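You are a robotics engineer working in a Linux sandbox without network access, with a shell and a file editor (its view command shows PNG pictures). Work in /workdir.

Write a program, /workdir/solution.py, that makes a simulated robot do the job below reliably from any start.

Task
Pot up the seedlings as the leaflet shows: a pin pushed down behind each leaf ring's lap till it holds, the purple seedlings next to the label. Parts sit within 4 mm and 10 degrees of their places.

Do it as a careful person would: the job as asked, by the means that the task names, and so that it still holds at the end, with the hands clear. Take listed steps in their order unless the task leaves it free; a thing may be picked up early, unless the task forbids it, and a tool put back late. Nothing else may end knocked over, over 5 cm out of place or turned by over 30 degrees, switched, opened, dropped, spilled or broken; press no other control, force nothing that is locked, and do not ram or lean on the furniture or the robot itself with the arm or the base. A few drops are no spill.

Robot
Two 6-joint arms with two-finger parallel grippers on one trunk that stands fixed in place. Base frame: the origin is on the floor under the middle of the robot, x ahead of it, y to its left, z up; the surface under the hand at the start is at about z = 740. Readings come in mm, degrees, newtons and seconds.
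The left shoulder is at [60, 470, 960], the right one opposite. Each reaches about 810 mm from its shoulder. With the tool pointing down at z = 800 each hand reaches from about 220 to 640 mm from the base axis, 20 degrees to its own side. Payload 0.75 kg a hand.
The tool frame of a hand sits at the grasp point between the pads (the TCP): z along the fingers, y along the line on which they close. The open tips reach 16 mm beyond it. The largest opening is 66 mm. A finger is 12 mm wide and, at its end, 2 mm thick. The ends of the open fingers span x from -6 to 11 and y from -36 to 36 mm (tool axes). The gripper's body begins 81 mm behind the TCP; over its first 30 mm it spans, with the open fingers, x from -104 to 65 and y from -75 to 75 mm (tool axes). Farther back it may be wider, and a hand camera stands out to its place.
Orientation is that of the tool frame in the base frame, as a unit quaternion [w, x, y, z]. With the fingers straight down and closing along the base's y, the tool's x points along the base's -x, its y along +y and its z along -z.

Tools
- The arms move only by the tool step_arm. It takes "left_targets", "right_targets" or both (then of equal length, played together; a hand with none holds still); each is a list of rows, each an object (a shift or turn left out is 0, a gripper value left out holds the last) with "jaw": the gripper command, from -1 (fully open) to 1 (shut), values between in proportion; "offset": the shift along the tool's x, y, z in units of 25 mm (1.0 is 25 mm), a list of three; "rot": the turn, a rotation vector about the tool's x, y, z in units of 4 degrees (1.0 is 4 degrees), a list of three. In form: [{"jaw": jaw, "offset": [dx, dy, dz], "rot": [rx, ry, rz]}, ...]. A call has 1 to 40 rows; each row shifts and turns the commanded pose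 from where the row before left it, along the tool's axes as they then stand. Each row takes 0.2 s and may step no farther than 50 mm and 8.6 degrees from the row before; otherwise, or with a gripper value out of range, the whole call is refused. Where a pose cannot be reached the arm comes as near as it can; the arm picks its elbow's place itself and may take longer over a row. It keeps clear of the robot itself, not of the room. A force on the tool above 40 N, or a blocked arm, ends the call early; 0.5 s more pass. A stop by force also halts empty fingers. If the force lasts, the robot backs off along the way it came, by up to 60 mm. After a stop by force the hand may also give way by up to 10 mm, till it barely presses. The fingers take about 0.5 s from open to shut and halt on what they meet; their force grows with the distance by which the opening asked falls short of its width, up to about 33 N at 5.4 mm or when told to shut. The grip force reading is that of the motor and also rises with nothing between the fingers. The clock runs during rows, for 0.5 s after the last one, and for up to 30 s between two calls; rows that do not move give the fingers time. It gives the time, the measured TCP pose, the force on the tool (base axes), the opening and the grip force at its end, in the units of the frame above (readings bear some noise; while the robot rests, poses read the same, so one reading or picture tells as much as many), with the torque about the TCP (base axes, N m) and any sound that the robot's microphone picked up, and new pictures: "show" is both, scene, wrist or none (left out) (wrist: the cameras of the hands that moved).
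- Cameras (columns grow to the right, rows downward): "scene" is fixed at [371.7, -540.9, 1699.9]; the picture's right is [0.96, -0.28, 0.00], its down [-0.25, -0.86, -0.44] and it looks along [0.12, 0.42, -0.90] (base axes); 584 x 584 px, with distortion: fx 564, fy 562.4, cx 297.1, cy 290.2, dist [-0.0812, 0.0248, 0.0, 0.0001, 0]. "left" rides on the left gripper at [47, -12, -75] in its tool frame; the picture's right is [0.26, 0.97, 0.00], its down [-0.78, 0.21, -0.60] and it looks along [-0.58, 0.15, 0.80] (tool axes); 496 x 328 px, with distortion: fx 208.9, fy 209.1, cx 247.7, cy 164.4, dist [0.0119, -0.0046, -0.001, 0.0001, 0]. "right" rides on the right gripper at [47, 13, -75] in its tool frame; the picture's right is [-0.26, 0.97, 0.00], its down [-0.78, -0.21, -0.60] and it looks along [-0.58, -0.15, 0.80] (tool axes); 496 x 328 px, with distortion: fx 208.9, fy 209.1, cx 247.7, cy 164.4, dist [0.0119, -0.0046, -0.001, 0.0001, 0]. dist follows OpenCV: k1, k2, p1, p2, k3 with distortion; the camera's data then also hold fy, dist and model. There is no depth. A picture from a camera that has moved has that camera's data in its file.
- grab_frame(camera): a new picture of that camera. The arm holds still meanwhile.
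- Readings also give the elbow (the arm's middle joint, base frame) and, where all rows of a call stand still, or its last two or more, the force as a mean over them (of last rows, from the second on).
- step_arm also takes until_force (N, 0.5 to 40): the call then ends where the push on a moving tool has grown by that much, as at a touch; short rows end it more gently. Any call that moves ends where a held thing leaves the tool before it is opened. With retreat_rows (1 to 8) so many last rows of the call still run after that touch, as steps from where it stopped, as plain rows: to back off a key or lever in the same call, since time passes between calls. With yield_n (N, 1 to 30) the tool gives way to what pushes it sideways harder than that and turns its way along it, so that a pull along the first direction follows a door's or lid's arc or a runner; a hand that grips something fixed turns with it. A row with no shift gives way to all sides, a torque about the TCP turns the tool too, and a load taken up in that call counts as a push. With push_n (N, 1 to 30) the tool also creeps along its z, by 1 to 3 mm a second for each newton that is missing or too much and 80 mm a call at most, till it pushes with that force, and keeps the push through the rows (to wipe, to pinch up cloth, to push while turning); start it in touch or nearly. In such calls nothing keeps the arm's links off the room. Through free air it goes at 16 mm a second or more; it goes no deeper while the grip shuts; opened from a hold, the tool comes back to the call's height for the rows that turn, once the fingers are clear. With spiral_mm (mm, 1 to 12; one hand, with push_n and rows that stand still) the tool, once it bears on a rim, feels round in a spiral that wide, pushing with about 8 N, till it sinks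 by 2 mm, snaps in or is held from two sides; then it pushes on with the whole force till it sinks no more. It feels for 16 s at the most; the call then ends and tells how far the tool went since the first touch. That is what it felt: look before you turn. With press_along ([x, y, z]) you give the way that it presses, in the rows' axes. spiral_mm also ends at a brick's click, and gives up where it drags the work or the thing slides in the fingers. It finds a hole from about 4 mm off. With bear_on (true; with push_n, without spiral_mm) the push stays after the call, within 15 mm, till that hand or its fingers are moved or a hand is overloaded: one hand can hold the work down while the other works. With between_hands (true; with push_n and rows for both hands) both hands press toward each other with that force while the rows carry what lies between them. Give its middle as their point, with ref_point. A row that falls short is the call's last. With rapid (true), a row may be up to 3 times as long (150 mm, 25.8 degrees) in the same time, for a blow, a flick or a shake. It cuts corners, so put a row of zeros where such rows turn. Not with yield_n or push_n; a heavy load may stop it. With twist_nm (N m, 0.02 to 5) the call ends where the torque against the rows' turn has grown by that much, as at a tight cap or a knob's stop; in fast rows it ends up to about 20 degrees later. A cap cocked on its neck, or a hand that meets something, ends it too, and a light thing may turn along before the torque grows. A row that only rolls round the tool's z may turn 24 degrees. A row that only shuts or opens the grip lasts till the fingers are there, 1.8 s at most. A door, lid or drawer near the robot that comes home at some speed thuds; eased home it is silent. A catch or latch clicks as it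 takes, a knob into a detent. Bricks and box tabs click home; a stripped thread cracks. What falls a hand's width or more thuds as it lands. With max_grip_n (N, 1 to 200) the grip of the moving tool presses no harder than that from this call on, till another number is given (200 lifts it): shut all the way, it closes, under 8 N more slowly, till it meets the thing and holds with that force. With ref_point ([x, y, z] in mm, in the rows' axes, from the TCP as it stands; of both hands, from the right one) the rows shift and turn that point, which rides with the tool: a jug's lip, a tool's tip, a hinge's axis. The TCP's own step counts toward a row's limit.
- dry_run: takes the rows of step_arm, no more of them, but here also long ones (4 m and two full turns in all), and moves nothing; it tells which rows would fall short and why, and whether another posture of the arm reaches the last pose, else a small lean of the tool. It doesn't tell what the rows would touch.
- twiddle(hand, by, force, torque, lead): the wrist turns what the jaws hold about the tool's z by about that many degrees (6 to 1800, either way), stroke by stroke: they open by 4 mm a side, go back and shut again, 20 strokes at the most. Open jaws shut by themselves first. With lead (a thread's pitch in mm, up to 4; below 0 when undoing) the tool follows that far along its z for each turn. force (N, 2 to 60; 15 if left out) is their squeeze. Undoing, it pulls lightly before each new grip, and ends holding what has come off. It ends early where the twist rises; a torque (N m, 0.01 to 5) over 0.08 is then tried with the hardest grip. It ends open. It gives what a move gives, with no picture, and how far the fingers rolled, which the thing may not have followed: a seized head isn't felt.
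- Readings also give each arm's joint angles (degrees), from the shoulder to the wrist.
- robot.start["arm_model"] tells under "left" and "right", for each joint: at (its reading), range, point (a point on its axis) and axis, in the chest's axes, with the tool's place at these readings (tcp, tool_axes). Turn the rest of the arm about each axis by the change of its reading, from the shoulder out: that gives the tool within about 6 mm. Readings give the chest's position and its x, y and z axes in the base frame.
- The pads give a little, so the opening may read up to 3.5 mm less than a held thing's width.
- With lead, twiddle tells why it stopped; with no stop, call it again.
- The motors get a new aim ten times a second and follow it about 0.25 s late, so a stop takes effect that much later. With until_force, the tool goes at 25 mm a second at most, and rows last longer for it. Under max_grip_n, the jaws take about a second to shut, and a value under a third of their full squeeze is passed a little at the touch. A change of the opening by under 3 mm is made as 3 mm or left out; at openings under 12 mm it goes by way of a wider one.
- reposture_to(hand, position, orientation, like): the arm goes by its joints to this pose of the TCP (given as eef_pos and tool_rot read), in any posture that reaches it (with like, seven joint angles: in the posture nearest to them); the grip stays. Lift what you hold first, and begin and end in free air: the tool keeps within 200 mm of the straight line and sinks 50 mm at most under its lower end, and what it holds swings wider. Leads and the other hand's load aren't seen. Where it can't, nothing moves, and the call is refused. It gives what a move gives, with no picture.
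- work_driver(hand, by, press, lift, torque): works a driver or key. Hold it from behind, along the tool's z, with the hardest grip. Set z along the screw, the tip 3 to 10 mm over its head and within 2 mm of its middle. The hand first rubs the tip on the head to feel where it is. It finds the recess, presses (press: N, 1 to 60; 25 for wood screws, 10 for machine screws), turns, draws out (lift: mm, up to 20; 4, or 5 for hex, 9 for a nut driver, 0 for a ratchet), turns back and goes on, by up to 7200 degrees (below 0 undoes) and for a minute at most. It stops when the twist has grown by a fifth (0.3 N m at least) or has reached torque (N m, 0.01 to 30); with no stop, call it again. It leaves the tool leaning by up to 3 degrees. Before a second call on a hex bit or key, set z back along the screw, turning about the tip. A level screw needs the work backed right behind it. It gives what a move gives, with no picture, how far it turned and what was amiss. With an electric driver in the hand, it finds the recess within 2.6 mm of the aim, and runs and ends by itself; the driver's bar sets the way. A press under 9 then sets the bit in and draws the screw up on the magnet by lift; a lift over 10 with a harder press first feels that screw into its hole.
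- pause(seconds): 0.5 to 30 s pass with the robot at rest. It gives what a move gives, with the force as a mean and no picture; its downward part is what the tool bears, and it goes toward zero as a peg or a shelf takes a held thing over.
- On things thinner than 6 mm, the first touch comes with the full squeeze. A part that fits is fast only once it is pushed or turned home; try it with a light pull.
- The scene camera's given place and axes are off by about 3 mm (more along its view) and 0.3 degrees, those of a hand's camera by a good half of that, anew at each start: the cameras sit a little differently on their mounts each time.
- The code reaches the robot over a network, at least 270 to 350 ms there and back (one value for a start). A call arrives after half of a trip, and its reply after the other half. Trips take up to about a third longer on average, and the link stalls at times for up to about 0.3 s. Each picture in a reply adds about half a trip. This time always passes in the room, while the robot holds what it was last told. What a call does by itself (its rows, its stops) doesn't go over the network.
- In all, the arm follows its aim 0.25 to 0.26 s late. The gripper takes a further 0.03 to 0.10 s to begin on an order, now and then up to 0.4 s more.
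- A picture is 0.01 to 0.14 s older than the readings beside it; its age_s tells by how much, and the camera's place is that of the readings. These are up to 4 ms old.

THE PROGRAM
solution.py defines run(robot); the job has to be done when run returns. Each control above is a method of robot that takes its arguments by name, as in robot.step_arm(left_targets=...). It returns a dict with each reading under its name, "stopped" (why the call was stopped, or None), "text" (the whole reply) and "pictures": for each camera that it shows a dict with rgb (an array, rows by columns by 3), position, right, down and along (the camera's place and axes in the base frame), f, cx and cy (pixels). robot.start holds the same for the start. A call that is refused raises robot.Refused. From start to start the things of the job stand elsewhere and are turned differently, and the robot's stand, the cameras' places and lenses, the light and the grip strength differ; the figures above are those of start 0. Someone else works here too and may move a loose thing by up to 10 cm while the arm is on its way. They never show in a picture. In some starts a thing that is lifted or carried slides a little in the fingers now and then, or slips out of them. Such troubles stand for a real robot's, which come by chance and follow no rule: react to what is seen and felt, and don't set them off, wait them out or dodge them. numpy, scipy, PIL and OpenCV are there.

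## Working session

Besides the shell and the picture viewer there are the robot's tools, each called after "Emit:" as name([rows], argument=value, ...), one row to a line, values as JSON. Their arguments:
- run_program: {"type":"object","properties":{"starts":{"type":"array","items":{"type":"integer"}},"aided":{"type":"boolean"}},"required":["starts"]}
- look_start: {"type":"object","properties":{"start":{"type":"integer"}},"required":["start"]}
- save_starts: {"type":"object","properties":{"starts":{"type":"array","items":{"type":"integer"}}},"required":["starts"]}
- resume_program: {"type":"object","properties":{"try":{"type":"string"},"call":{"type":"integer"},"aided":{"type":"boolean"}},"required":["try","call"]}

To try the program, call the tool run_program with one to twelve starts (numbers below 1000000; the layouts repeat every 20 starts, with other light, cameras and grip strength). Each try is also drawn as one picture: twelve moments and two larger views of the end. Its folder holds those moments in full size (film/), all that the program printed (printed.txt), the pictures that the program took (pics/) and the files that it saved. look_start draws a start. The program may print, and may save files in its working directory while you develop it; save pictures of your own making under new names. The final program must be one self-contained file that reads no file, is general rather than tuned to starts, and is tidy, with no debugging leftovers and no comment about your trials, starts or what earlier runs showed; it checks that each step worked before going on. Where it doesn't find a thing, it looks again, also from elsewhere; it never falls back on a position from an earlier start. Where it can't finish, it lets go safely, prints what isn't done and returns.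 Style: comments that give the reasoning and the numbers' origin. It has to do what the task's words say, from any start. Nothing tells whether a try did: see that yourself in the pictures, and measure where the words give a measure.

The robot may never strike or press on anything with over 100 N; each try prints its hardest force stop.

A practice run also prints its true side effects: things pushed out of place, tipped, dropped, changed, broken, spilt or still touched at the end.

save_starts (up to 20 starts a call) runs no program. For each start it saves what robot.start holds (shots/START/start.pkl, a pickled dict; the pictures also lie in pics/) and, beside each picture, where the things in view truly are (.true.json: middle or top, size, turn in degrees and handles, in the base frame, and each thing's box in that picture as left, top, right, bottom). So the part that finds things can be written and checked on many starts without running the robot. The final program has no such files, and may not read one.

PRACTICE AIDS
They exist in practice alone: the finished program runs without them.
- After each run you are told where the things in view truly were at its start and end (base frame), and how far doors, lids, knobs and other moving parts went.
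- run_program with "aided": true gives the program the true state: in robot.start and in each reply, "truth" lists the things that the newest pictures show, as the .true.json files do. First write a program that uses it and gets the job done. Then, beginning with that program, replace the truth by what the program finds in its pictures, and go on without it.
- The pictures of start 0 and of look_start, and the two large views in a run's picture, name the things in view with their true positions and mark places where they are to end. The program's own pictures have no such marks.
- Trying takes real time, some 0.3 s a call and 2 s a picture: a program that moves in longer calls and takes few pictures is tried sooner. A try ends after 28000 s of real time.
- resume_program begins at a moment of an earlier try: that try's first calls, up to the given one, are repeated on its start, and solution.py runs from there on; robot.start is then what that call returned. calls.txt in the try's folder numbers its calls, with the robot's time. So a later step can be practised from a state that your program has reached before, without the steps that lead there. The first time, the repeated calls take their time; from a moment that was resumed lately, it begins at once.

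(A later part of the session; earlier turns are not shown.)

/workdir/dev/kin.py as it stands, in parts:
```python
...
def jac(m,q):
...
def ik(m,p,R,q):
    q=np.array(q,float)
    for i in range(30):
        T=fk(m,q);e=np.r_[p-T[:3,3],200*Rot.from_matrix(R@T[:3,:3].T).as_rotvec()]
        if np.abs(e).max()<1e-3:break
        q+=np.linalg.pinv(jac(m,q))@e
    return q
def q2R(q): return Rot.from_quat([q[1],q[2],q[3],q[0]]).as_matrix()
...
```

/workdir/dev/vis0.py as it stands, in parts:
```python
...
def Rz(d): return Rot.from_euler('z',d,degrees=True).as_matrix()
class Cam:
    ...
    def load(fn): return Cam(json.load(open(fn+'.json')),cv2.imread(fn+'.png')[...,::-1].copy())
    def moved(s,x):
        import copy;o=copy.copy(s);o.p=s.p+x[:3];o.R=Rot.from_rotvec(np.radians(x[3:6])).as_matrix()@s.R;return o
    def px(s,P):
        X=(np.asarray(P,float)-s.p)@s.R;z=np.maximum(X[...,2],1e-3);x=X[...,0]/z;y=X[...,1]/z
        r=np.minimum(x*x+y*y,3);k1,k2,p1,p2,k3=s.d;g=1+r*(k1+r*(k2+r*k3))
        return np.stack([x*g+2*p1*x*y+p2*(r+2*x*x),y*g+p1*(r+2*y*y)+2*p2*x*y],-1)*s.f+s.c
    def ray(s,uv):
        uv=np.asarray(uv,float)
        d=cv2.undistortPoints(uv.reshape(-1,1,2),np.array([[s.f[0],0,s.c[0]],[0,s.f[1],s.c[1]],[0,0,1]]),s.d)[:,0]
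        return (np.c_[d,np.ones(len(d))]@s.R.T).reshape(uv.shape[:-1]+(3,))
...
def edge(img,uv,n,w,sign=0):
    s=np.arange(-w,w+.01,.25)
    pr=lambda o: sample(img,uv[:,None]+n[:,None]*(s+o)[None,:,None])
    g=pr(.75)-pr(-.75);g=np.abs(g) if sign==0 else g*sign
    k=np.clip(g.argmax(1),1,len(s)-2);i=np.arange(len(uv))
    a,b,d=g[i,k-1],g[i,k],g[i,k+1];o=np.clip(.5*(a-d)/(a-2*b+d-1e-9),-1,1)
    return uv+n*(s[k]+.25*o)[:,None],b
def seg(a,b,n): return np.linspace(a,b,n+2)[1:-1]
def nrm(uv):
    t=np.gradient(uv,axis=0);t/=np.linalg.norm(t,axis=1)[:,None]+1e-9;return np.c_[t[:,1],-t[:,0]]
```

View /workdir/tmp/a.png

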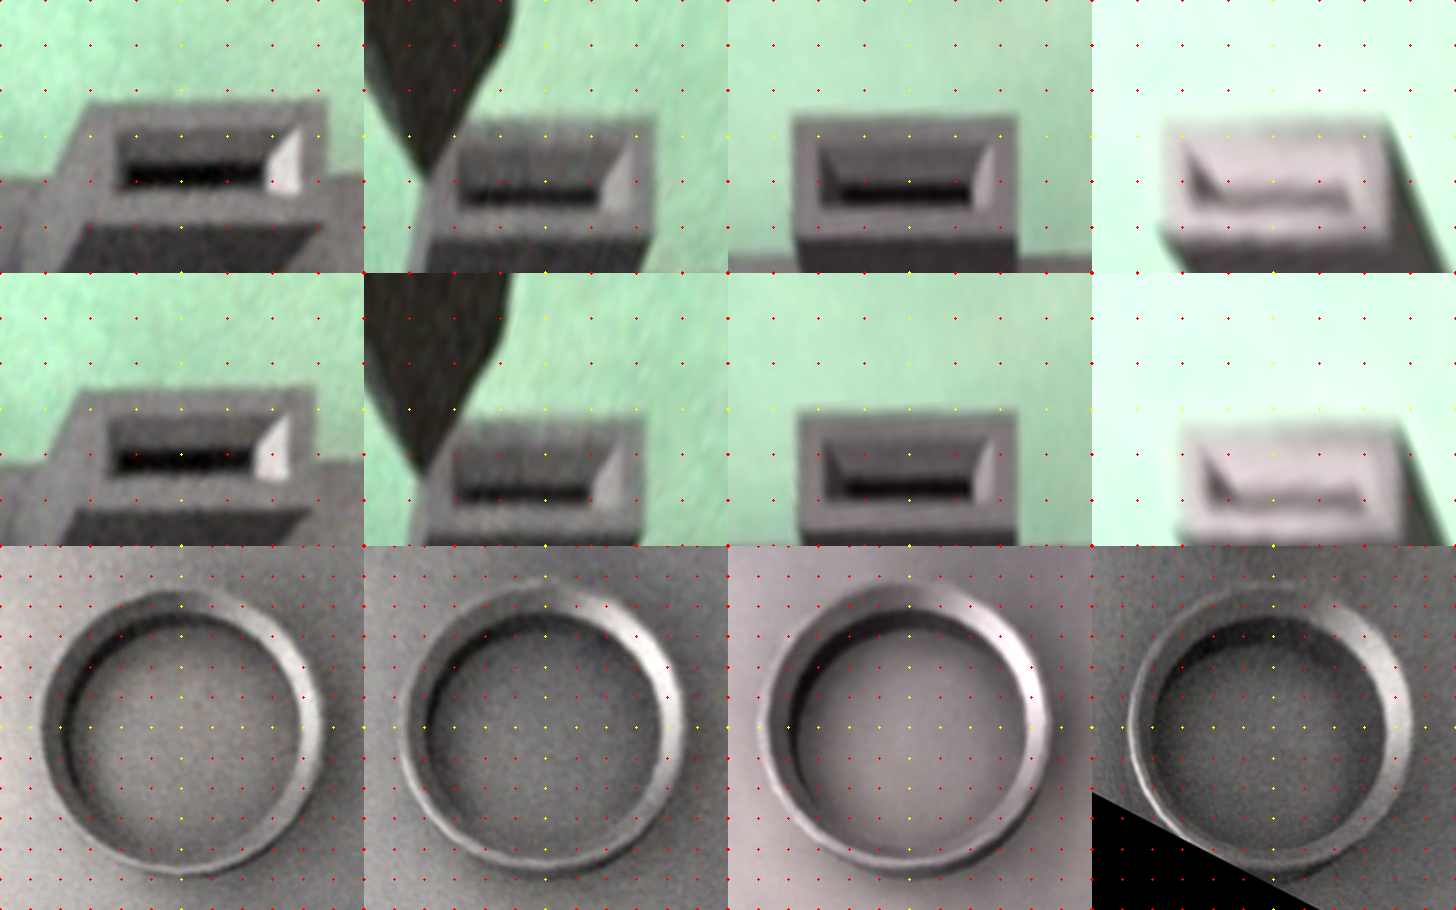

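```bash
cd /workdir; cat > tmp/t.py <<'EOF'
import sys;sys.path.insert(0,'dev')
from kin import *
import cv2
m=pickle.load(open('shots/0/start.pkl','rb'))['arm_model']['left']
rec=pickle.load(open('runs/007_start0/rec.pkl','rb'))
D=[];T=[]
for c,R,r in rec:
    j=r['left_joint angles']
    C=ik(m,c,R,j);Q=ik(m,np.array(r['left_eef_pos']),q2R(r['left_tool_rot']),j)
    J=jac(m,Q)*180/np.pi;J[:3]/=1000;J[3:]/=200
    D.append(np.radians(Q-C));T.append(J.T@np.r_[r['left_force'],r['left_torque']])
D,T=np.array(D),np.array(T)
for k in(0,1,3,4,5,6):
    a=np.polyfit(D[:,k],T[:,k],1);print(k,a.round(2),np.corrcoef(D[:,k],T[:,k])[0,1].round(2),T[:,k].min().round(2),T[:,k].max().round(2),np.degrees([D[:,k].min(),D[:,k].max()]).round(2))
for s in range(0,20,4):
    d=pickle.load(open(f'shots/{s}/start.pkl','rb'))
    for side in('left','right'):
        mm=d['arm_model'][side];P=np.array(mm['point']);c=d['pictures'][side];R=q2R(d[side+'_tool_rot'])
        print(s,side,np.round([np.linalg.norm(P[3]-P[1]),np.linalg.norm(P[5]-P[3]),np.linalg.norm(mm['tcp']-P[5])],2),(R.T@(c['position']-d[side+'_eef_pos'])).round(2),(R.T@c['right']).round(3),(R.T@c['along']).round(3),d[side+'_width'],c['cx'],c['cy'],c['dist'])
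ims=[]
for side in('left','right'):
    A=np.array([pickle.load(open(f'shots/{s}/start.pkl','rb'))['pictures'][side]['rgb'] for s in range(20)])
    ims.append(np.hstack([cv2.resize(A[s][70:190,160:350,::-1],None,fx=2.5,fy=2.5,interpolation=cv2.INTER_CUBIC) for s in(1,6,13)]))
cv2.imwrite('tmp/a.png',np.vstack(ims))
EOF
python3 tmp/t.py
```

```text
0 [45.25 -0.08] 0.42 -0.9 0.6 [-0.36  0.4 ]
1 [32.28 -0.15] 0.27 -2.0 2.27 [-0.51  1.3 ]
3 [248.79   0.33] 0.82 -3.92 3.98 [-0.88  0.89]
4 [-17.99   0.05] -0.25 -0.25 0.19 [0.09 0.41]
5 [-127.05    0.34] -0.23 -2.76 2.42 [-0.2   0.36]
6 [1.344e+01 1.000e-02] 0.79 -0.11 0.09 [-0.44  0.3 ]
0 left [305.85 299.96 199.76] [ 46.22 -12.23 -74.73] [ 0.256  0.967 -0.   ] [-0.576  0.153  0.803] 66.0 247.7 164.4 [ 0.0119 -0.0046 -0.001   0.0001  0.    ]
0 right [305.84 300.01 199.75] [ 47.39  13.42 -76.75] [-0.257  0.967  0.001] [-0.575 -0.154  0.803] 66.0 247.7 164.4 [ 0.0119 -0.0046 -0.001   0.0001  0.    ]
4 left [305.84 300.04 199.66] [ 46.4  -11.98 -74.81] [ 0.256  0.967 -0.   ] [-0.576  0.153  0.803] 66.0 247.7 164.4 [ 0.0119 -0.0046 -0.001   0.0001  0.    ]
4 right [305.9  300.05 199.74] [ 47.1   13.2  -76.74] [-0.256  0.967  0.   ] [-0.576 -0.153  0.803] 66.0 247.7 164.4 [ 0.0119 -0.0046 -0.001   0.0001  0.    ]
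8 left [305.83 300.02 199.75] [ 46.05 -12.09 -74.71] [ 0.255  0.967 -0.   ] [-0.578  0.153  0.802] 66.0 247.7 164.4 [ 0.0119 -0.0046 -0.001   0.0001  0.    ]
8 right [305.89 300.07 199.75] [ 47.51  13.02 -76.6 ] [-0.256  0.967 -0.   ] [-0.578 -0.152  0.802] 66.0 247.7 164.4 [ 0.0119 -0.0046 -0.001   0.0001  0.    ]
12 left [305.81 300.01 199.66] [ 46.3  -12.08 -74.58] [ 0.257  0.966 -0.002] [-0.577  0.155  0.802] 65.9 247.7 164.4 [ 0.0119 -0.0046 -0.001   0.0001  0.    ]
12 right [305.9  300.   199.76] [ 47.43  12.76 -76.67] [-0.255  0.967 -0.002] [-0.577 -0.15   0.803] 65.9 247.7 164.4 [ 0.0119 -0.0046 -0.001   0.0001  0.    ]
16 left [305.83 300.03 199.75] [ 45.97 -12.22 -74.79] [0.257 0.966 0.   ] [-0.577  0.153  0.802] 66.0 247.7 164.4 [ 0.0119 -0.0046 -0.001   0.0001  0.    ]
16 right [305.9  299.99 199.74] [ 47.56  12.77 -76.61] [-0.257  0.966 -0.   ] [-0.577 -0.153  0.802] 66.0 247.7 164.4 [ 0.0119 -0.0046 -0.001   0.0001  0.    ]
```

View /workdir/tmp/a.png

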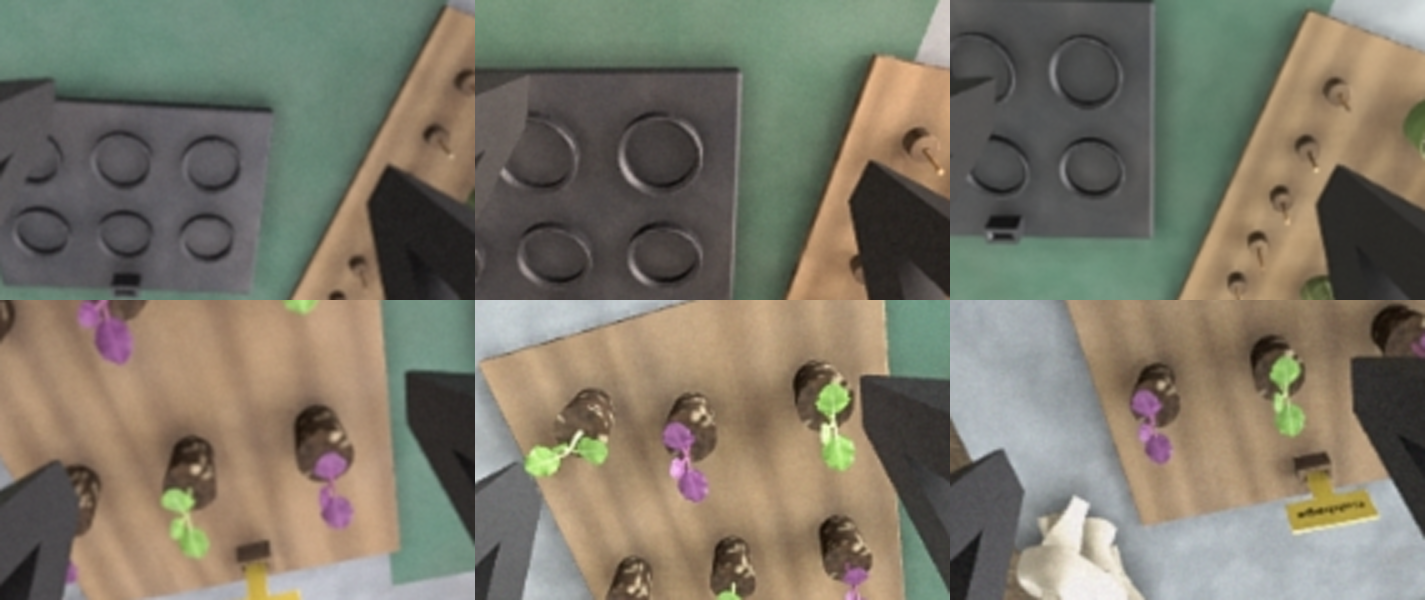

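```bash
cd /workdir; cat > tmp/t.py <<'EOF'
import sys;sys.path.insert(0,'dev')
from vis0 import *
import glob
def q2R(q): return Rot.from_quat([q[1],q[2],q[3],q[0]]).as_matrix()
ims=[]
for run,side in(('003_start0','left'),('008_start10','right')):
    A=np.array([cv2.imread(f) for f in sorted(glob.glob(f'runs/{run}/pics/*{side}.png')) if '011_' not in f]).astype(np.float32).mean(3)
    G=np.mean([np.hypot(cv2.Sobel(np.log(a+20),-1,1,0),cv2.Sobel(np.log(a+20),-1,0,1)) for a in A],0)
    ims.append(cv2.resize(np.clip(G*120,0,255)[80:240,110:390],None,fx=5,fy=5,interpolation=cv2.INTER_CUBIC))
im=cv2.cvtColor(np.vstack(ims).astype(np.uint8),cv2.COLOR_GRAY2BGR)
for k in range(2):
  for x in range(120,390,20):
    for y in range(80,240,20): cv2.circle(im,((x-110)*5+2,(y-80)*5+2+k*800),2,(0,0,255),-1)
cv2.imwrite('tmp/a.png',im)
EOF
python3 tmp/t.py
```

```text
(no output)
```

View /workdir/tmp/a.png

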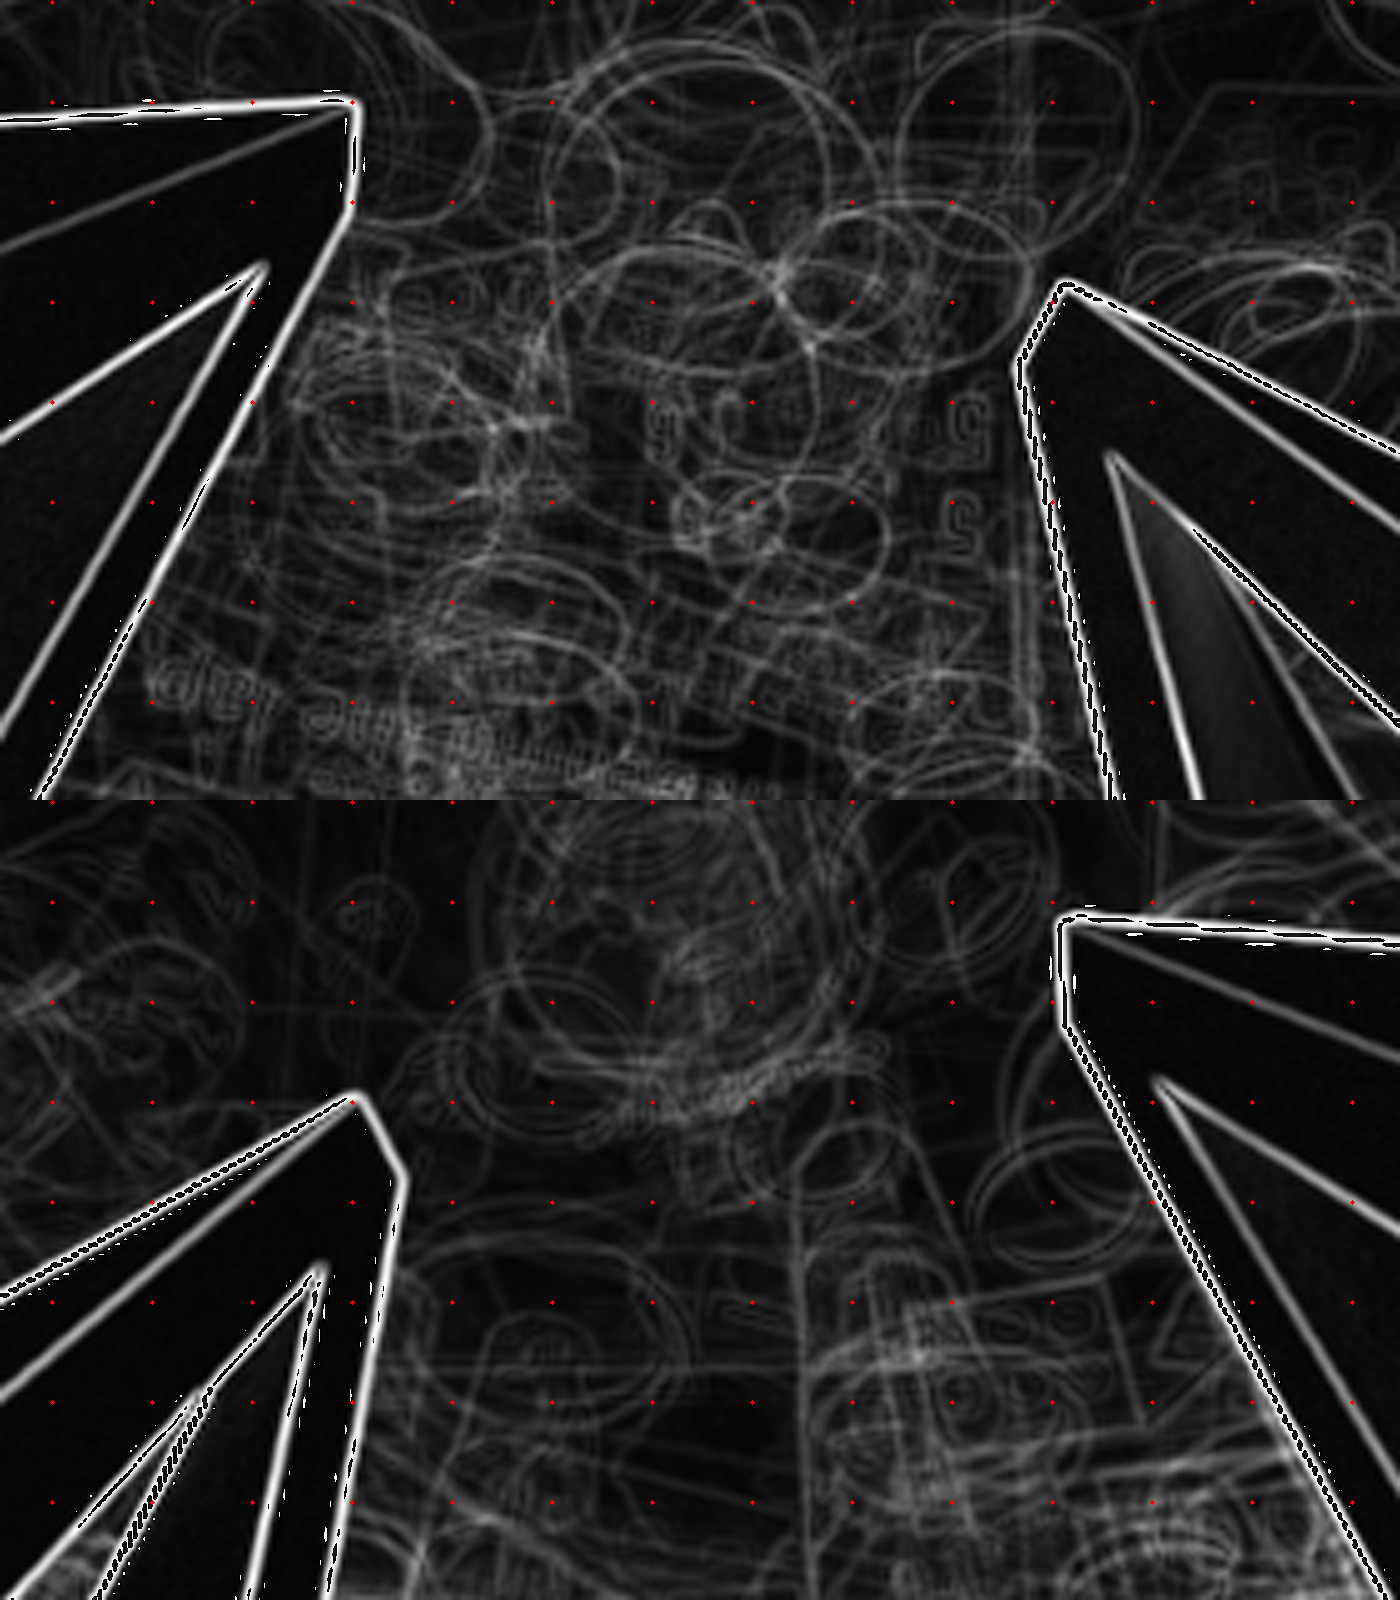

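```bash
cd /workdir; cat > tmp/t.py <<'EOF'
import sys;sys.path.insert(0,'dev')
from vis0 import *
import copy
MOUNT={'left':([46.2,-12.1,-74.7],1),'right':([47.4,13.0,-76.7],-1)}
def toolcam(pic,side):
    c=Cam(pic);p,s=MOUNT[side];c.p=np.array(p)
    r=np.array([.2563*s,.9666,0]);a=np.array([-.5767,.1529*s,.8025]);a/=np.linalg.norm(a);r-=a*(r@a);r/=np.linalg.norm(r)
    c.R=np.c_[r,np.cross(a,r),a];return c
cams=[]
for s in range(20):
    d=pickle.load(open(f'shots/{s}/start.pkl','rb'))
    for side in('left','right'): cams.append(toolcam(d['pictures'][side],side))
c=cams[0]
for a,b in(((181,99.5),(322,136)),((180,121),(313,153))):
    f=lambda P: np.r_[c.px(P*[1,-1,1])-a,c.px(P)-b]
    s=least_squares(f,[0,33,16.]);print(s.x.round(2),s.fun.round(2))
for uv,y in(((118,238),-33),((333,238),33)):
    r=c.ray(uv);print(c.p+r*(y-c.p[1])/r[1])
def lines(g,sg):
    A=np.array([g[0],g[1],g[2]]);B=np.array([g[3],g[4],g[5]]);P3=np.array([g[6],g[7],-15.]);P0=np.array([g[8],g[9],-5.])
    return [seg(a*[1,sg,1],b*[1,sg,1],n) for a,b,n in((P0,A,20),(A,B,6),(B,P3,20))]
g=np.array([6,33,15,-6,33,15,-8,33,9,50.]);
f=lambda x:np.r_[[np.cross(np.r_[c.px(np.array([x[0],sg*x[1],-5.]))-a,0],np.r_[np.array(b)-a,0])[2]/70 for sg,a,b in((-1,(181,99.5),(110,104)),(1,(322,136),(390,170)))]]
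s=least_squares(f,[9,50.]);print(s.x);g[8:]=s.x
X=np.zeros((40,3))
G=[np.log(cv2.GaussianBlur(c.rgb.astype(np.float32),(0,0),.6).mean(2)+60)*100 for c in cams]
for it,w in enumerate((8,6,4,3,2,2)):
    obs=[]
    for i,c0 in enumerate(cams):
        c=c0.moved(np.r_[X[i],0,0,0])
        for sg in(-1,1):
            for k,P in enumerate(lines(g,sg)):
                uv=c.px(P);n=nrm(uv)*sg*-1;q,v=edge(G[i],uv,n,w,1);obs.append((i,sg,k,v>8,q,n))
    def res(x):
        Xs=x[:120].reshape(-1,3);gg=x[120:];ls={sg:lines(gg,sg) for sg in(-1,1)};out=[]
        for i,sg,k,ok,q,n in obs: out.append(((cams[i].px(ls[sg][k]-Xs[i])-q)*n).sum(1)[ok])
        return np.concatenate(out+[Xs.ravel()*.15,(gg-g)*.02,(gg[[4,7]]-33)*5,[(gg[1]-33)*5]])
    s=least_squares(res,np.r_[X.ravel(),g],loss='cauchy',f_scale=max(.3,w/5),max_nfev=8);X=s.x[:120].reshape(-1,3);g=s.x[120:]
    print(g.round(2),np.median(np.abs(s.fun)),len(s.fun))
print(X[::2].mean(0),X[1::2].mean(0),X.std(0));print(X[:6].round(2))
EOF
time python3 tmp/t.py
```

```text
[12.55 29.59  4.11] [-0.15  0.6   0.17 -0.67]
[ 4.15 29.1   2.98] [-0.1   0.41  0.11 -0.46]
[-10.30517621 -33.         -41.4411785 ]
[ -8.08418966  33.         -31.4973758 ]
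[13.73271963 36.20281856]
[  7.89  33.26  16.36  -3.04  33.61  14.15 -10.44  35.07  13.92  39.21] 0.4320851562658532 3184
[  8.08  33.45  15.89  -1.24  32.81  14.22 -11.13  35.45  12.74  41.84] 0.2521742701681253 3357
[  8.52  33.21  14.97  -1.05  32.76  13.74 -11.19  35.55  12.15  43.71] 0.1634554475977203 3308
[  8.59  33.18  14.89  -0.98  32.7   13.58 -11.08  35.48  12.01  44.16] 0.15112591426025704 3261
[  8.62  33.18  14.88  -0.96  32.68  13.5  -11.04  35.45  11.97  44.29] 0.14474532266756504 3185
[  8.87  33.06  14.52  -0.65  32.54  13.11 -10.64  35.3   12.08  44.25] 0.14242045405012005 3181
[ 0.34683667  0.56479191 -0.2906776 ] [-0.30199806 -0.74473587  0.36506888] [1.34801094 1.40858731 2.11999243]
[[-0.11 -1.09  1.71]
 [-1.38 -0.42  1.28]
 [ 0.39  2.35  2.53]
 [ 0.28 -3.3  -0.02]
 [ 3.18 -1.16 -1.17]
 [ 1.   -1.05  1.23]]
real	0m22.983s
user	0m25.820s
sys	0m0.140s
```

```bash
cd /workdir; cat > tmp/t.py <<'EOF'
import sys;sys.path.insert(0,'dev')
from vis0 import *
T=json.load(open('shots/0/pics/000_scene.true.json'))['things']
t=[t for t in T if t['centre'][:2]==[452,308]][0]
c0=np.array(t['centre'])+Rz(t['yaw'])@[0,2.5,0]+[-.31,-.05,0];Z=Rz(t['yaw'])
ims=[]
for n,x in(('007',[1.78,-.76,-.71,.05,1.46,1.23]),('008',[2.02,-.92,.17,.21,1.56,.85])):
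    c=Cam.load(f'runs/003_start0/pics/{n}_left').moved(np.array(x))
    res=.04;Xg,Yg=np.meshgrid(np.arange(-15,15,res),np.arange(-28,-12,res))
    uv=c.px(np.stack([Xg,Yg,np.full_like(Xg,782-765)],-1)@Z.T+c0).astype(np.float32)
    im=cv2.remap(c.rgb[...,::-1].copy(),uv[...,0],uv[...,1],cv2.INTER_CUBIC)
    for a in range(-14,15,2):
        for b in range(-28,-12,2): cv2.circle(im,(int((a+15)/res),int((b+28)/res)),2,(0,0,255) if a and b!=-20 else (0,255,255),-1)
    ims.append(im)
    g=c.rgb[...,1].astype(np.float32)
    for a in np.arange(-28,29,4):
        r=np.arange(19.6,25,.05);P=np.c_[r*np.sin(np.radians(a)),-r*np.cos(np.radians(a)),np.full_like(r,17)]@Z.T+c0
        v=map_coordinates(g,c.px(P).T[::-1],order=3);print(a,round(r[v.argmax()],1),end='; ')
    print()
cv2.imwrite('tmp/a.png',np.hstack(ims))
EOF
python3 tmp/t.py
```

```text
-28 19.6; -24 20.6; -20 19.6; -16 21.5; -12 21.8; -8 23.0; -4 24.0; 0 24.2; 4 23.8; 8 22.7; 12 21.3; 16 20.1; 20 19.6; 24 19.6; 28 19.6; 
-28 25.0; -24 25.0; -20 19.6; -16 20.3; -12 21.4; -8 23.1; -4 24.0; 0 24.2; 4 23.9; 8 23.1; 12 21.5; 16 20.2; 20 19.6; 24 19.6; 28 19.6; 
```

View /workdir/tmp/a.png

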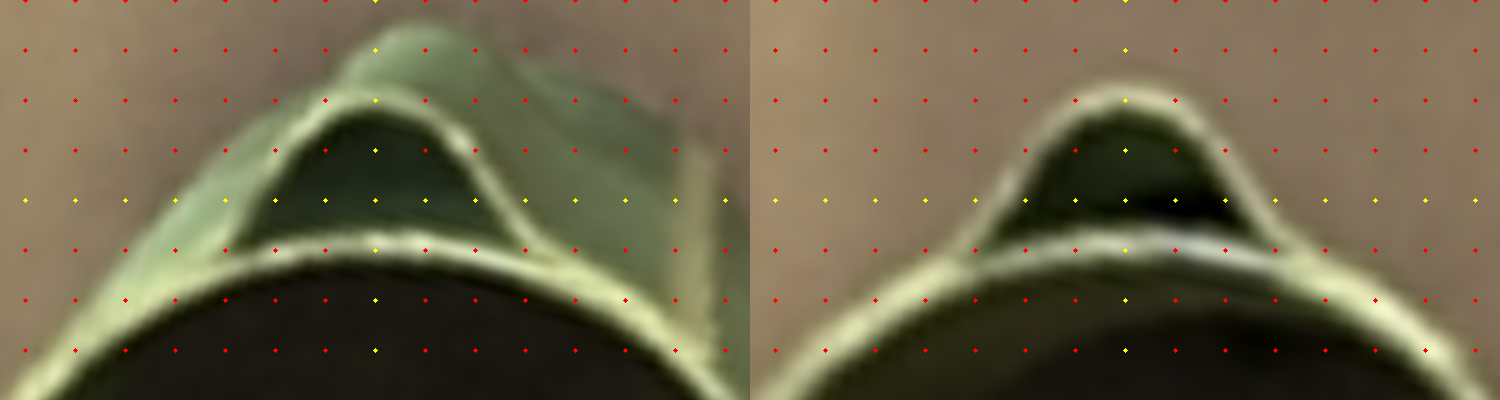

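```bash
mkdir -p /workdir/src; cd /workdir; cat > src/s1_base.py <<'EOF'
import cv2
import numpy as np
from scipy.ndimage import map_coordinates

# ---------------------------------------------------------------------------
# Small geometry helpers. Lengths are in mm and angles in degrees throughout.
# ---------------------------------------------------------------------------
UP = np.array([0.0, 0.0, 1.0])
DOWN = np.diag([-1.0, 1.0, -1.0])  # fingers straight down, camera on the robot's side


class Trouble(Exception):
    """A step did not work out; the text says what was seen or felt."""


def turn(vector):
    """Rotation matrix of a rotation vector."""
    return cv2.Rodrigues(np.radians(np.asarray(vector, float)))[0]


def turn_of(matrix):
    """Rotation vector of a rotation matrix."""
    return np.degrees(cv2.Rodrigues(np.ascontiguousarray(matrix))[0].ravel())


def about_z(angle):
    return turn([0, 0, angle])


def about_y(angle):
    return turn([0, angle, 0])


def wrap(angle, period=360.0):
    return (angle + period / 2) % period - period / 2


def unit(v):
    return v / (np.linalg.norm(v, axis=-1, keepdims=True) + 1e-12)


def bearing(v):
    return np.degrees(np.arctan2(v[1], v[0]))


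def heading(angle):
    return about_z(angle)[:, 0]


def at(xy, z):
    return np.array([xy[0], xy[1], z], float)


def apart(a, b):
    """Distance as seen from above."""
    return float(np.hypot(a[0] - b[0], a[1] - b[1]))


def tilt_of(axis):
    return float(np.degrees(np.arccos(np.clip(unit(axis)[2], -1, 1))))


def attitude(yaw, lean=0.0):
    """Tool axes with level jaws, facing `yaw`, the tips leaning that way by `lean`."""
    return about_z(yaw) @ about_y(-lean) @ DOWN


def placed(points, pose):
    """Points of a thing's own frame in the base frame; pose is (x, y, yaw)."""
    return np.asarray(points, float) @ about_z(pose[2]).T + at(pose, 0)


def line(a, b, count):
    """Points on a line, without its ends (corners blur in a picture)."""
    return np.linspace(np.asarray(a, float), np.asarray(b, float), count + 2)[1:-1]


def circle(centre, radius, count=48):
    a = np.linspace(0, 2 * np.pi, count, endpoint=False)
    return np.asarray(centre, float) + radius * np.c_[np.cos(a), np.sin(a), 0 * a]


EOF
cat > src/s2_arm.py <<'EOF'
# ---------------------------------------------------------------------------
# The arms
# ---------------------------------------------------------------------------
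OPEN = 66.0  # largest opening
TIP = np.array([4.0, 0.0, 15.0])  # middle of the fingers' ends in the tool frame

# Friction leaves each joint (base, shoulder, elbow, forearm, wrist, roll) short of its
# command. First values for the middle and half width of that band, from small test
# steps; both are refined from the readings while the arm works.
BAND_MIDDLE = np.array([0.0, -0.45, 0.0, 0.0, -0.07, 0.0])
BAND_HALF = np.array([0.27, 0.75, 0.6, 0.25, 0.18, 0.25])
SMALLEST_STEP = np.array([0.04, 0.04, 0.08, 0.04, 0.03, 0.1])  # under 0.5 mm at the tool


class Arm:
    """One arm: kinematics, moves that make up for the joints' friction, pictures.

    Poses given to and returned by its methods are true ones: the motors' readings
    corrected by `error` (a shift and a rotation vector), which the picture fits
    keep up to date.
    """

    def __init__(self, robot, side):
        self.robot, self.side = robot, side
        model = robot.start["arm_model"][side]
        points = np.array(model["point"])
        self.shoulder = points[1] + robot.start["chest position"]
        self.upper = np.linalg.norm(points[3] - points[1])
        self.fore = np.linalg.norm(points[5] - points[3])
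        self.hand = np.linalg.norm(model["tcp"] - points[5])
        self.error = np.zeros(6)
        self.middle, self.half = BAND_MIDDLE.copy(), BAND_HALF.copy()
        self.way = np.zeros(6)  # the side of its band on which each joint rests
        self.opening = OPEN
        self.read(robot.start)
        self.command = self.joints.copy()
        picture = robot.start["pictures"][side]
        self.mount_axes = self.read_axes.T @ camera_axes(picture)
        self.given_mount = self.read_axes.T @ (picture["position"] - self.read_place)
        self.mount = self.given_mount.copy()

    # -- kinematics: a base turn, two links and a wrist whose three axes meet --

    def forward(self, q):
        a, b = np.radians([q[1], q[1] + q[2]])
        out = self.upper * np.sin(a) + self.fore * np.sin(b)
        high = self.upper * np.cos(a) + self.fore * np.cos(b)
        axes = about_z(q[0]) @ about_y(q[1] + q[2]) @ about_z(q[3]) @ about_y(q[4]) @ about_z(q[5])
        return self.shoulder + out * heading(q[0]) + high * UP + self.hand * axes[:, 2], axes

    def inverse(self, place, axes):
        wrist = place - self.hand * axes[:, 2] - self.shoulder
        cosine = (wrist @ wrist - self.upper ** 2 - self.fore ** 2) / (2 * self.upper * self.fore)
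        bend = np.arccos(np.clip(cosine, -1, 1))
        lift = np.arctan2(np.hypot(*wrist[:2]), wrist[2]) - np.arctan2(
            self.fore * np.sin(bend), self.upper + self.fore * np.cos(bend))
        m = (about_z(bearing(wrist)) @ about_y(np.degrees(lift + bend))).T @ axes
        return np.r_[bearing(wrist), np.degrees([
            lift, bend, np.arctan2(m[1, 2], m[0, 2]), np.arccos(np.clip(m[2, 2], -1, 1)),
            np.arctan2(m[2, 1], -m[2, 0])])]

    def slack(self, place, axes):
        """Degrees left before the arm is too stretched, folded or twisted to work well.

        The shoulder ends at 81 degrees from upright and the roll at 175; a straight
        elbow or wrist is singular.
        """
        q = self.inverse(place, axes)
        return min(77 - q[1], (q[2] - 24) / 2, 150 - q[2], (q[4] - 18) / 2, 118 - q[4],
                   (75 - abs(q[3])) / 2, (165 - abs(q[5])) / 2)

    # -- readings --

    def read(self, reply):
        self.reply = reply
        w, *v = unit(np.array(reply[self.side + "_tool_rot"]))
        self.read_axes = turn(unit(np.array(v)) * 2 * np.degrees(np.arctan2(np.linalg.norm(v), w)))
        self.read_place = np.array(reply[self.side + "_eef_pos"], float)
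        self.joints = self.inverse(self.read_place, self.read_axes)
        self.width = reply[self.side + "_width"]
        self.force = np.array(reply[self.side + "_force"], float)

    @property
    def place(self):
        return self.read_place + self.error[:3]

    @property
    def axes(self):
        return turn(self.error[3:]) @ self.read_axes

    def point(self, in_tool):
        return self.place + self.axes @ in_tool

    def joints_for(self, place, axes):
        return self.inverse(place - self.error[:3], turn(self.error[3:]).T @ axes)

    # -- moving --

    def send(self, commands, look=False, **options):
        """Play joint commands as rows of step_arm. Returns the picture, if asked for."""
        rows, (place, axes) = [], self.forward(self.command)
        jaw = float(np.clip(1 - 2 * self.opening / OPEN, -1, 1))
        for q in commands:
            next_place, next_axes = self.forward(q)
            shift, spin = next_place - place, turn_of(axes.T @ next_axes)
            parts = int(max(np.linalg.norm(shift) / 48, np.linalg.norm(spin) / 8.3)) + 1
            for _ in range(parts):
                rows.append({"jaw": jaw, "offset": (axes.T @ shift / parts / 25).tolist(),
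                             "rot": (spin / parts / 4).tolist()})
                axes = axes @ turn(spin / parts)
            place, axes = next_place, next_axes
        self.command = np.array(commands[-1], float)
        while rows:
            now, rows = rows[:40], rows[40:]
            shown = {"show": "wrist"} if look and not rows else {}
            self.read(self.robot.step_arm(**{self.side + "_targets": now}, **shown, **options))
            if self.reply["stopped"] or "out of reach" in self.reply["text"]:
                # The rest of the rows was dropped: the arm is held about where it is.
                self.command, self.way = self.joints + self.middle, np.zeros(6)
                raise Trouble(f"the {self.side} arm stopped: {self.reply['stopped'] or 'out of reach'}")
        return View(self, self.reply) if look else None

    def follow(self, path, look=False, free=True):
        """Lead the joints along a path, each command set ahead by the joint's friction.

        Unless the hand may bear on something (`free` false), the lag that is left at the
        end teaches where the band lies.
        """
        commands, command, last = [], self.command.copy(), self.joints.copy()
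        start, was = self.joints.copy(), self.way.copy()
        for q in path:
            moves = np.abs(q - last) > SMALLEST_STEP
            self.way = np.where(moves, np.sign(q - last), self.way)
            last = np.where(moves, q, last)
            command = np.where(moves, q + self.middle + self.way * self.half, command)
            commands.append(command)
        view = self.send(commands + [command] * (2 if look else 1), look)
        if free:
            short = np.clip(last - self.joints, -0.5, 0.5) * (last != start)
            reversed_ = (self.way * was < 0) & (np.abs(last - start) < 5)
            self.middle += short * np.where(reversed_, 0.35, 0.7)
            self.half = np.clip(self.half + 0.3 * short * self.way * reversed_,
                                0.5 * BAND_HALF, 2.5 * BAND_HALF)
        return view

    def path(self, stops, step):
        """Joint angles along straight lines through the stops, eased in and out."""
        path, (place, axes) = [], (self.place, self.axes)
        for next_place, next_axes in stops:
            spin = turn_of(next_axes @ axes.T)
            count = int(max(np.linalg.norm(next_place - place) / step,
                            np.linalg.norm(spin) / min(5.0, step / 2)) * 1.2) + 1
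            t = np.arange(1, count + 1) / count
            for s in t - np.sin(2 * np.pi * t) / (4 * np.pi):
                path.append(self.joints_for(place + s * (next_place - place), turn(s * spin) @ axes))
            place, axes = next_place, next_axes
        return path

    def move(self, place, axes=None, step=25.0, look=False, free=True):
        """Straight move of the TCP at about `step` mm a row."""
        return self.follow(self.path([(place, self.axes if axes is None else axes)], step), look, free)

    def jacobian(self, in_tool):
        """Shift of a point of the tool per degree of each joint."""
        def where(q):
            place, axes = self.forward(q)
            return place + axes @ in_tool
        return np.array([(where(self.joints + d) - where(self.joints)) / 0.01 for d in np.eye(6) * 0.01]).T

    def nudge(self, shift, in_tool, look=False, free=True):
        """Shift a point of the tool by a millimetre or two.

        The big joints stick and slip in steps of 1 to 2 mm, the wrist's in steps of a
        third of that. So the wrist does all sideways work and the shoulder the height.
        """
        used, rows = ([1, 3, 4], 3) if abs(shift[2]) > 0.6 else ([3, 4], 2)
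        change = np.zeros(6)
        change[used] = np.linalg.solve(self.jacobian(in_tool)[:rows, used], shift[:rows])
        return self.follow([self.joints + change / 2, self.joints + change], look, free)

    def bring(self, in_tool, target, axes, within=0.7, step=25.0, look=False):
        """Bring a point of the tool to a target, going by the readings."""
        self.move(target - axes @ in_tool, axes, step)
        for _ in range(4):
            miss = target - self.point(in_tool)
            if np.linalg.norm(miss * [1, 1, 0.6]) < within:
                break
            if np.linalg.norm(miss) < 4:
                self.nudge(miss, in_tool)
            else:
                self.move(target - axes @ in_tool, axes, 3.0)
        return self.look() if look else None

    def jaws(self, opening, force=200, rows=4, look=False):
        self.opening = opening
        return self.send([self.command] * rows, look, max_grip_n=force)

    def look(self):
        return self.send([self.command], look=True)


EOF
cat > src/s3_view.py <<'EOF'
# ---------------------------------------------------------------------------
# Pictures, and fitting known outlines to them
# ---------------------------------------------------------------------------
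# Outline of the finger on the tool's +y side when fully open, in the tool frame: a point
# on its back, the two corners of its end and a point on its inner edge.
FINGER = np.array([[12.1, 44.25, -5.0], [8.9, 33.1, 14.5], [-0.65, 32.5, 13.1], [-10.6, 35.3, -15.0]])
# Its root, generously, for masking it out of pictures.
FINGER_ROOT = np.array([[19.0, 66.0, -40.0], [-22.0, 34.0, -50.0], [22.0, 33.0, -45.0], [-22.0, 66.0, -50.0]])


def camera_axes(picture):
    u, _, vt = np.linalg.svd(np.c_[picture["right"], picture["down"], picture["along"]])
    return u @ vt


def sample(image, pixels):
    return map_coordinates(image, [pixels[..., 1], pixels[..., 0]], order=1, mode="nearest")


class View:
    """A hand camera's picture, with the pose of the hand that took it."""

    def __init__(self, arm, reply):
        picture = reply["pictures"][arm.side]
        self.arm, self.width = arm, reply[arm.side + "_width"]
        self.rgb = cv2.GaussianBlur(np.asarray(picture["rgb"], np.float32), (0, 0), 0.6)
        self.focal = np.array([picture["f"], picture["fy"]])
        self.centre = np.array([picture["cx"], picture["cy"]])
        self.distortion = np.array(picture["dist"], float)
        self.read_axes = camera_axes(picture) @ arm.mount_axes.T
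        self.read_place = picture["position"] - self.read_axes @ arm.given_mount
        self.correct(arm.error)
        # Logarithms make the measures independent of exposure; 1 unit is about 1 %.
        red, green, blue = np.moveaxis(100 * np.log(self.rgb + 12), 2, 0)
        self.light = 100 * np.log(self.rgb.mean(2) + 25)
        self.greenness = cv2.GaussianBlur(green - red, (0, 0), 0.7)
        self.warmth = cv2.GaussianBlur(red - blue, (0, 0), 0.5)
        self.free = np.zeros(self.light.shape, np.float32)
        self.free[3:-3, 3:-3] = 1
        for sign in (-1, 1):
            finger = (np.r_[FINGER, FINGER_ROOT] - [0, (OPEN - self.width) / 2, 0]) * [1, sign, 1]
            self.hide(self.from_tool(finger), 4)

    def correct(self, error):
        self.error = np.array(error[:6], float)
        self.tool_place = self.read_place + self.error[:3]
        self.tool_axes = turn(self.error[3:]) @ self.read_axes
        self.eye = self.from_tool(self.arm.mount)
        self.axes = self.tool_axes @ self.arm.mount_axes

    def from_tool(self, points):
        return self.tool_place + np.asarray(points, float) @ self.tool_axes.T

    def to_tool(self, points):
        return (np.asarray(points, float) - self.tool_place) @ self.tool_axes

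    def project(self, points):
        local = (np.asarray(points, float) - self.eye) @ self.axes
        flat = np.clip(local[..., :2] / np.maximum(local[..., 2:], 1.0), -20, 20)
        x, y = flat[..., 0], flat[..., 1]
        r = np.minimum(x * x + y * y, 3.0)  # the lens model holds inside the picture only
        k1, k2, p1, p2, k3 = self.distortion
        gain = 1 + r * (k1 + r * (k2 + r * k3))
        return np.stack([x * gain + 2 * p1 * x * y + p2 * (r + 2 * x * x),
                         y * gain + p1 * (r + 2 * y * y) + 2 * p2 * x * y], -1) * self.focal + self.centre

    def ray(self, pixels):
        pixels = np.asarray(pixels, float)
        matrix = np.array([[self.focal[0], 0, self.centre[0]], [0, self.focal[1], self.centre[1]], [0, 0, 1]])
        flat = cv2.undistortPoints(pixels.reshape(-1, 1, 2), matrix, self.distortion)[:, 0]
        return unit(np.c_[flat, np.ones(len(flat))] @ self.axes.T).reshape(pixels.shape[:-1] + (3,))

    def on_level(self, pixels, z):
        ray = self.ray(pixels)
        return self.eye + ray * (z - self.eye[2]) / np.minimum(ray[..., 2:], -1e-3)

    def silhouette(self, points, margin=0):
        """Mask of the convex body that the points span."""
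        mask = np.zeros(self.light.shape, np.uint8)
        hull = cv2.convexHull(np.round(self.project(points)).astype(np.int32))
        cv2.fillConvexPoly(mask, hull, 1)
        if margin:
            cv2.polylines(mask, [hull], True, 1, 2 * margin)
        return mask > 0

    def hide(self, points, margin=2):
        """Leave a body that is in the way out of all that is measured from now on."""
        self.free[self.silhouette(points, margin)] = 0

    def sees(self, points):
        return sample(self.free, self.project(points)) > 0.99

    def plan(self, image, centre, z, half, cell):
        """An image as seen from straight above on the level z; rows run along x."""
        steps = np.arange(-half, half + cell / 2, cell)
        x, y = np.meshgrid(centre[0] + steps, centre[1] + steps, indexing="ij")
        grid = np.stack([x, y, np.full_like(x, z)], -1)
        pixels = self.project(grid).astype(np.float32)
        seen = cv2.remap(self.free, pixels, None, cv2.INTER_NEAREST, borderValue=0) > 0
        return cv2.remap(image, pixels, None, cv2.INTER_LINEAR), seen, grid


class Curve:
    """Points along an edge or line of a model, and what it looks like in a picture.

    kind "line": brighter than both sides; "rise" / "fall": the image rises / falls
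    toward the right of the way that the points run in the picture; "edge": either.
    """

    def __init__(self, points, image, kind, least, weight=1.0, masked=True):
        self.points, self.image, self.kind = points, image, kind
        self.least, self.weight, self.masked = least, weight, masked

    def response(self, pixels, normals):
        def across(offset):
            return sample(self.image, pixels + offset * normals)
        if self.kind == "line":
            return across(0) - (across(-1.6) + across(1.6)) / 2
        step = across(0.9) - across(-0.9)
        return {"rise": step, "fall": -step, "edge": np.abs(step)}[self.kind]

    def normals(self, view):
        pixels = view.project(self.points)
        return pixels, unit(np.gradient(pixels, axis=0))[:, ::-1] * [-1, 1]

    def search(self, view, reach):
        """For each point: the best match across the curve, the normal, seen?, matched?"""
        pixels, normals = self.normals(view)
        offsets = np.arange(-reach, reach + 0.01, 0.25)
        profile = self.response(pixels[:, None] + normals[:, None] * offsets[:, None], normals[:, None])
        best = profile.argmax(1)
        inner = np.clip(best, 1, len(offsets) - 2)
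        a, b, c = (profile[np.arange(len(best)), inner + d] for d in (-1, 0, 1))
        found = pixels + normals * (offsets[inner] + 0.125 * np.clip((a - c) / (a - 2 * b + c - 1e-6), -2, 2))[:, None]
        seen = view.sees(self.points) if self.masked else np.ones(len(best), bool)
        matched = seen & (b > self.least) & (best == inner)
        return found, normals, seen, matched


class Fit:
    """Parameters of a model that make its curves lie on the picture's edges.

    `model(values)` gives the curves. Each round looks for them a little less far around
    the present guess and solves by robust least squares; `spread` says how far each
    value may be expected to lie from its first guess. `share` is the part of the
    visible points that ended on an edge, `scatter` each value's standard error.
    """

    def __init__(self, view, model, guess, spread, reaches):
        guess, spread = np.array(guess, float), np.array(spread, float)
        values = guess.copy()

        def project(v):
            points = np.concatenate([curve.points for curve in model(v)])
            return view.project(points)

        for reach in reaches:
            curves = model(values)
            found, normals, seen, matched = (np.concatenate(part) for part in zip(
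                *(curve.search(view, reach) for curve in curves)))
            trust = matched * np.concatenate([np.full(len(c.points), c.weight) for c in curves])
            here = project(values)
            slopes = np.array([((project(values + d) - here) * normals).sum(1) / 0.02
                               for d in np.eye(len(values)) * 0.02]).T
            miss, change = ((found - here) * normals).sum(1), np.zeros(len(values))
            # Neighbouring points err alike, so each counts as if good to 0.7 px only.
            scale = max(0.35, reach / 4)
            for _ in range(6):
                weights = trust / (1 + ((miss - slopes @ change) / scale) ** 2) / (2 * scale) ** 2
                normal = slopes.T @ (slopes * weights[:, None]) + np.diag(spread ** -2.0)
                change = np.linalg.solve(normal, slopes.T @ (weights * miss) + (guess - values) / spread ** 2)
            values = values + change
        self.values, self.curves = values, model(values)
        self.scatter = np.sqrt(np.diag(np.linalg.inv(normal)))
        self.miss = miss - slopes @ change
        self.hit, self.seen = matched & (np.abs(self.miss) < 0.8), seen
        self.share = self.hit.sum() / max(seen.sum(), 1)

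    def share_of(self, first, last=None):
        """Hit and seen points of some of the curves."""
        ends = np.cumsum([0] + [len(curve.points) for curve in self.curves])
        part = slice(ends[first], ends[first + 1 if last is None else last])
        return self.hit[part].sum() / max(self.seen[part].sum(), 1), int(self.seen[part].sum())


def calibrate_mount(arm, views):
    """Find where the camera really sits from the outline of the open fingers.

    It is off by 2 mm or so, more than a pin allows. The fingers are dark and the same in
    all views, so the views' mean shows them against an even, brighter ground.
    """
    view, light = views[0], np.mean([v.light for v in views], 0)

    def model(offset):
        return [Curve(view.from_tool(line(a, b, count) * [1, sign, 1] - offset), light,
                      "fall" if sign > 0 else "rise", 8, masked=False)
                for sign in (-1, 1) for a, b, count in zip(FINGER, FINGER[1:], (24, 8, 24))]

    fit = Fit(view, model, np.zeros(3), [3, 3, 3], (10, 7, 4, 2.5, 2))
    if fit.share < 0.7:
        raise Trouble(f"the {arm.side} camera does not show the fingers clearly")
    arm.mount = arm.mount + fit.values
    for view in views:
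        view.correct(view.error)


EOF
cat > dev/off.py <<'EOF'
"""offline helpers: load the source parts and saved views"""
import glob,pickle,json,sys,numpy as np,cv2
for f in sorted(glob.glob('/workdir/src/s*.py')): exec(compile(open(f).read(),f,'exec'))
class FakeRobot:
    def __init__(s,start): s.start=pickle.load(open(f'/workdir/shots/{start%20}/start.pkl','rb')) if isinstance(start,int) else start
def truth(start):
    out={}
    for c in('scene','left','right'):
        for t in json.load(open(f'/workdir/shots/{start%20}/pics/000_{c}.true.json'))['things']: out[(t['name'],tuple(t['centre']))]=t
    return list(out.values())
def pic(fn):
    c=json.load(open(fn+'.json'));c['rgb']=cv2.imread(fn+'.png')[...,::-1].copy();c['position']=np.array(c['position']);return c
def load(arm,fn,width=66): return View(arm,{'pictures':{arm.side:pic(fn)},arm.side+'_width':width})
def draw(view,fit=None,pts=(),sc=2,crop=None,gain=1,text=None,mask=False):
    im=np.clip(view.rgb[...,::-1]*gain,0,255).astype(np.uint8)
    if mask: im[view.free<.5,0]=160
    im=cv2.resize(im,None,fx=sc,fy=sc,interpolation=cv2.INTER_CUBIC)
    def dot(u,col):
        if np.abs(u).max()<3000: cv2.circle(im,(int(round(((u[0]+.5)*sc-.5)*16)),int(round(((u[1]+.5)*sc-.5)*16))),17,col,-1,cv2.LINE_AA,4)
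    for f in (fit if isinstance(fit,list) else [fit] if fit else []):
        for u,h,s in zip(view.project(np.concatenate([c.points for c in f.curves])),f.hit,f.seen):
            if s: dot(u,(255,255,0) if h else (0,0,255))
    for P in pts:
        for u in view.project(np.atleast_2d(P)): dot(u,(255,0,255))
    if crop: im=im[int(crop[1]*sc):int(crop[3]*sc),int(crop[0]*sc):int(crop[2]*sc)].copy()
    if text: cv2.putText(im,str(text),(3,14),0,.5,(0,255,255))
    return im
def sheet(ims,cols,fn='/workdir/tmp/a.png'):
    h=max(i.shape[0] for i in ims);w=max(i.shape[1] for i in ims)
    ims=[cv2.copyMakeBorder(i,0,h-i.shape[0],0,w-i.shape[1],0) for i in ims]
    while len(ims)%cols: ims.append(np.zeros_like(ims[0]))
    cv2.imwrite(fn,np.vstack([np.hstack(ims[i:i+cols]) for i in range(0,len(ims),cols)]))
np.set_printoptions(precision=2,suppress=True,linewidth=170)
EOF
cat > tmp/t.py <<'EOF'
exec(open('dev/off.py').read())
for st,run,side in((0,'003_start0','left'),(10,'008_start10','right'),(10,'008_start10','left')):
    arm=Arm(FakeRobot(st),side)
    print(arm.joints,arm.forward(arm.joints)[0]-arm.read_place,arm.given_mount)
    V=[load(arm,f[:-4]) for f in sorted(glob.glob(f'runs/{run}/pics/*{side}.png')) if '011_' not in f]
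    for sub in(V[:3],V[2:5],V):
        arm.mount=arm.given_mount.copy();[v.correct(v.error) for v in V];calibrate_mount(arm,sub);print(arm.mount-arm.given_mount)
arm=Arm(FakeRobot(0),'left')
sheet([draw(load(arm,'runs/003_start0/pics/011_left',0),sc=1.3,mask=True),draw(load(arm,'runs/003_start0/pics/009_left'),sc=1.3,mask=True)],2)
EOF
python3 tmp/t.py
```

```text
[-62.69  43.09  32.67  -0.03 105.67 -62.35] [ 0. -0.  0.] [ 46.22 -12.23 -74.73]Traceback (most recent call last):
  File "/workdir/tmp/t.py", line 7, in <module>
    arm.mount=arm.given_mount.copy();[v.correct(v.error) for v in V];calibrate_mount(arm,sub);print(arm.mount-arm.given_mount)
                                                                     ~~~~~~~~~~~~~~~^^^^^^^^^
  File "/workdir/src/s3_view.py", line 201, in calibrate_mount
    raise Trouble(f"the {arm.side} camera does not show the fingers clearly")
Trouble: the left camera does not show the fingers clearly
```

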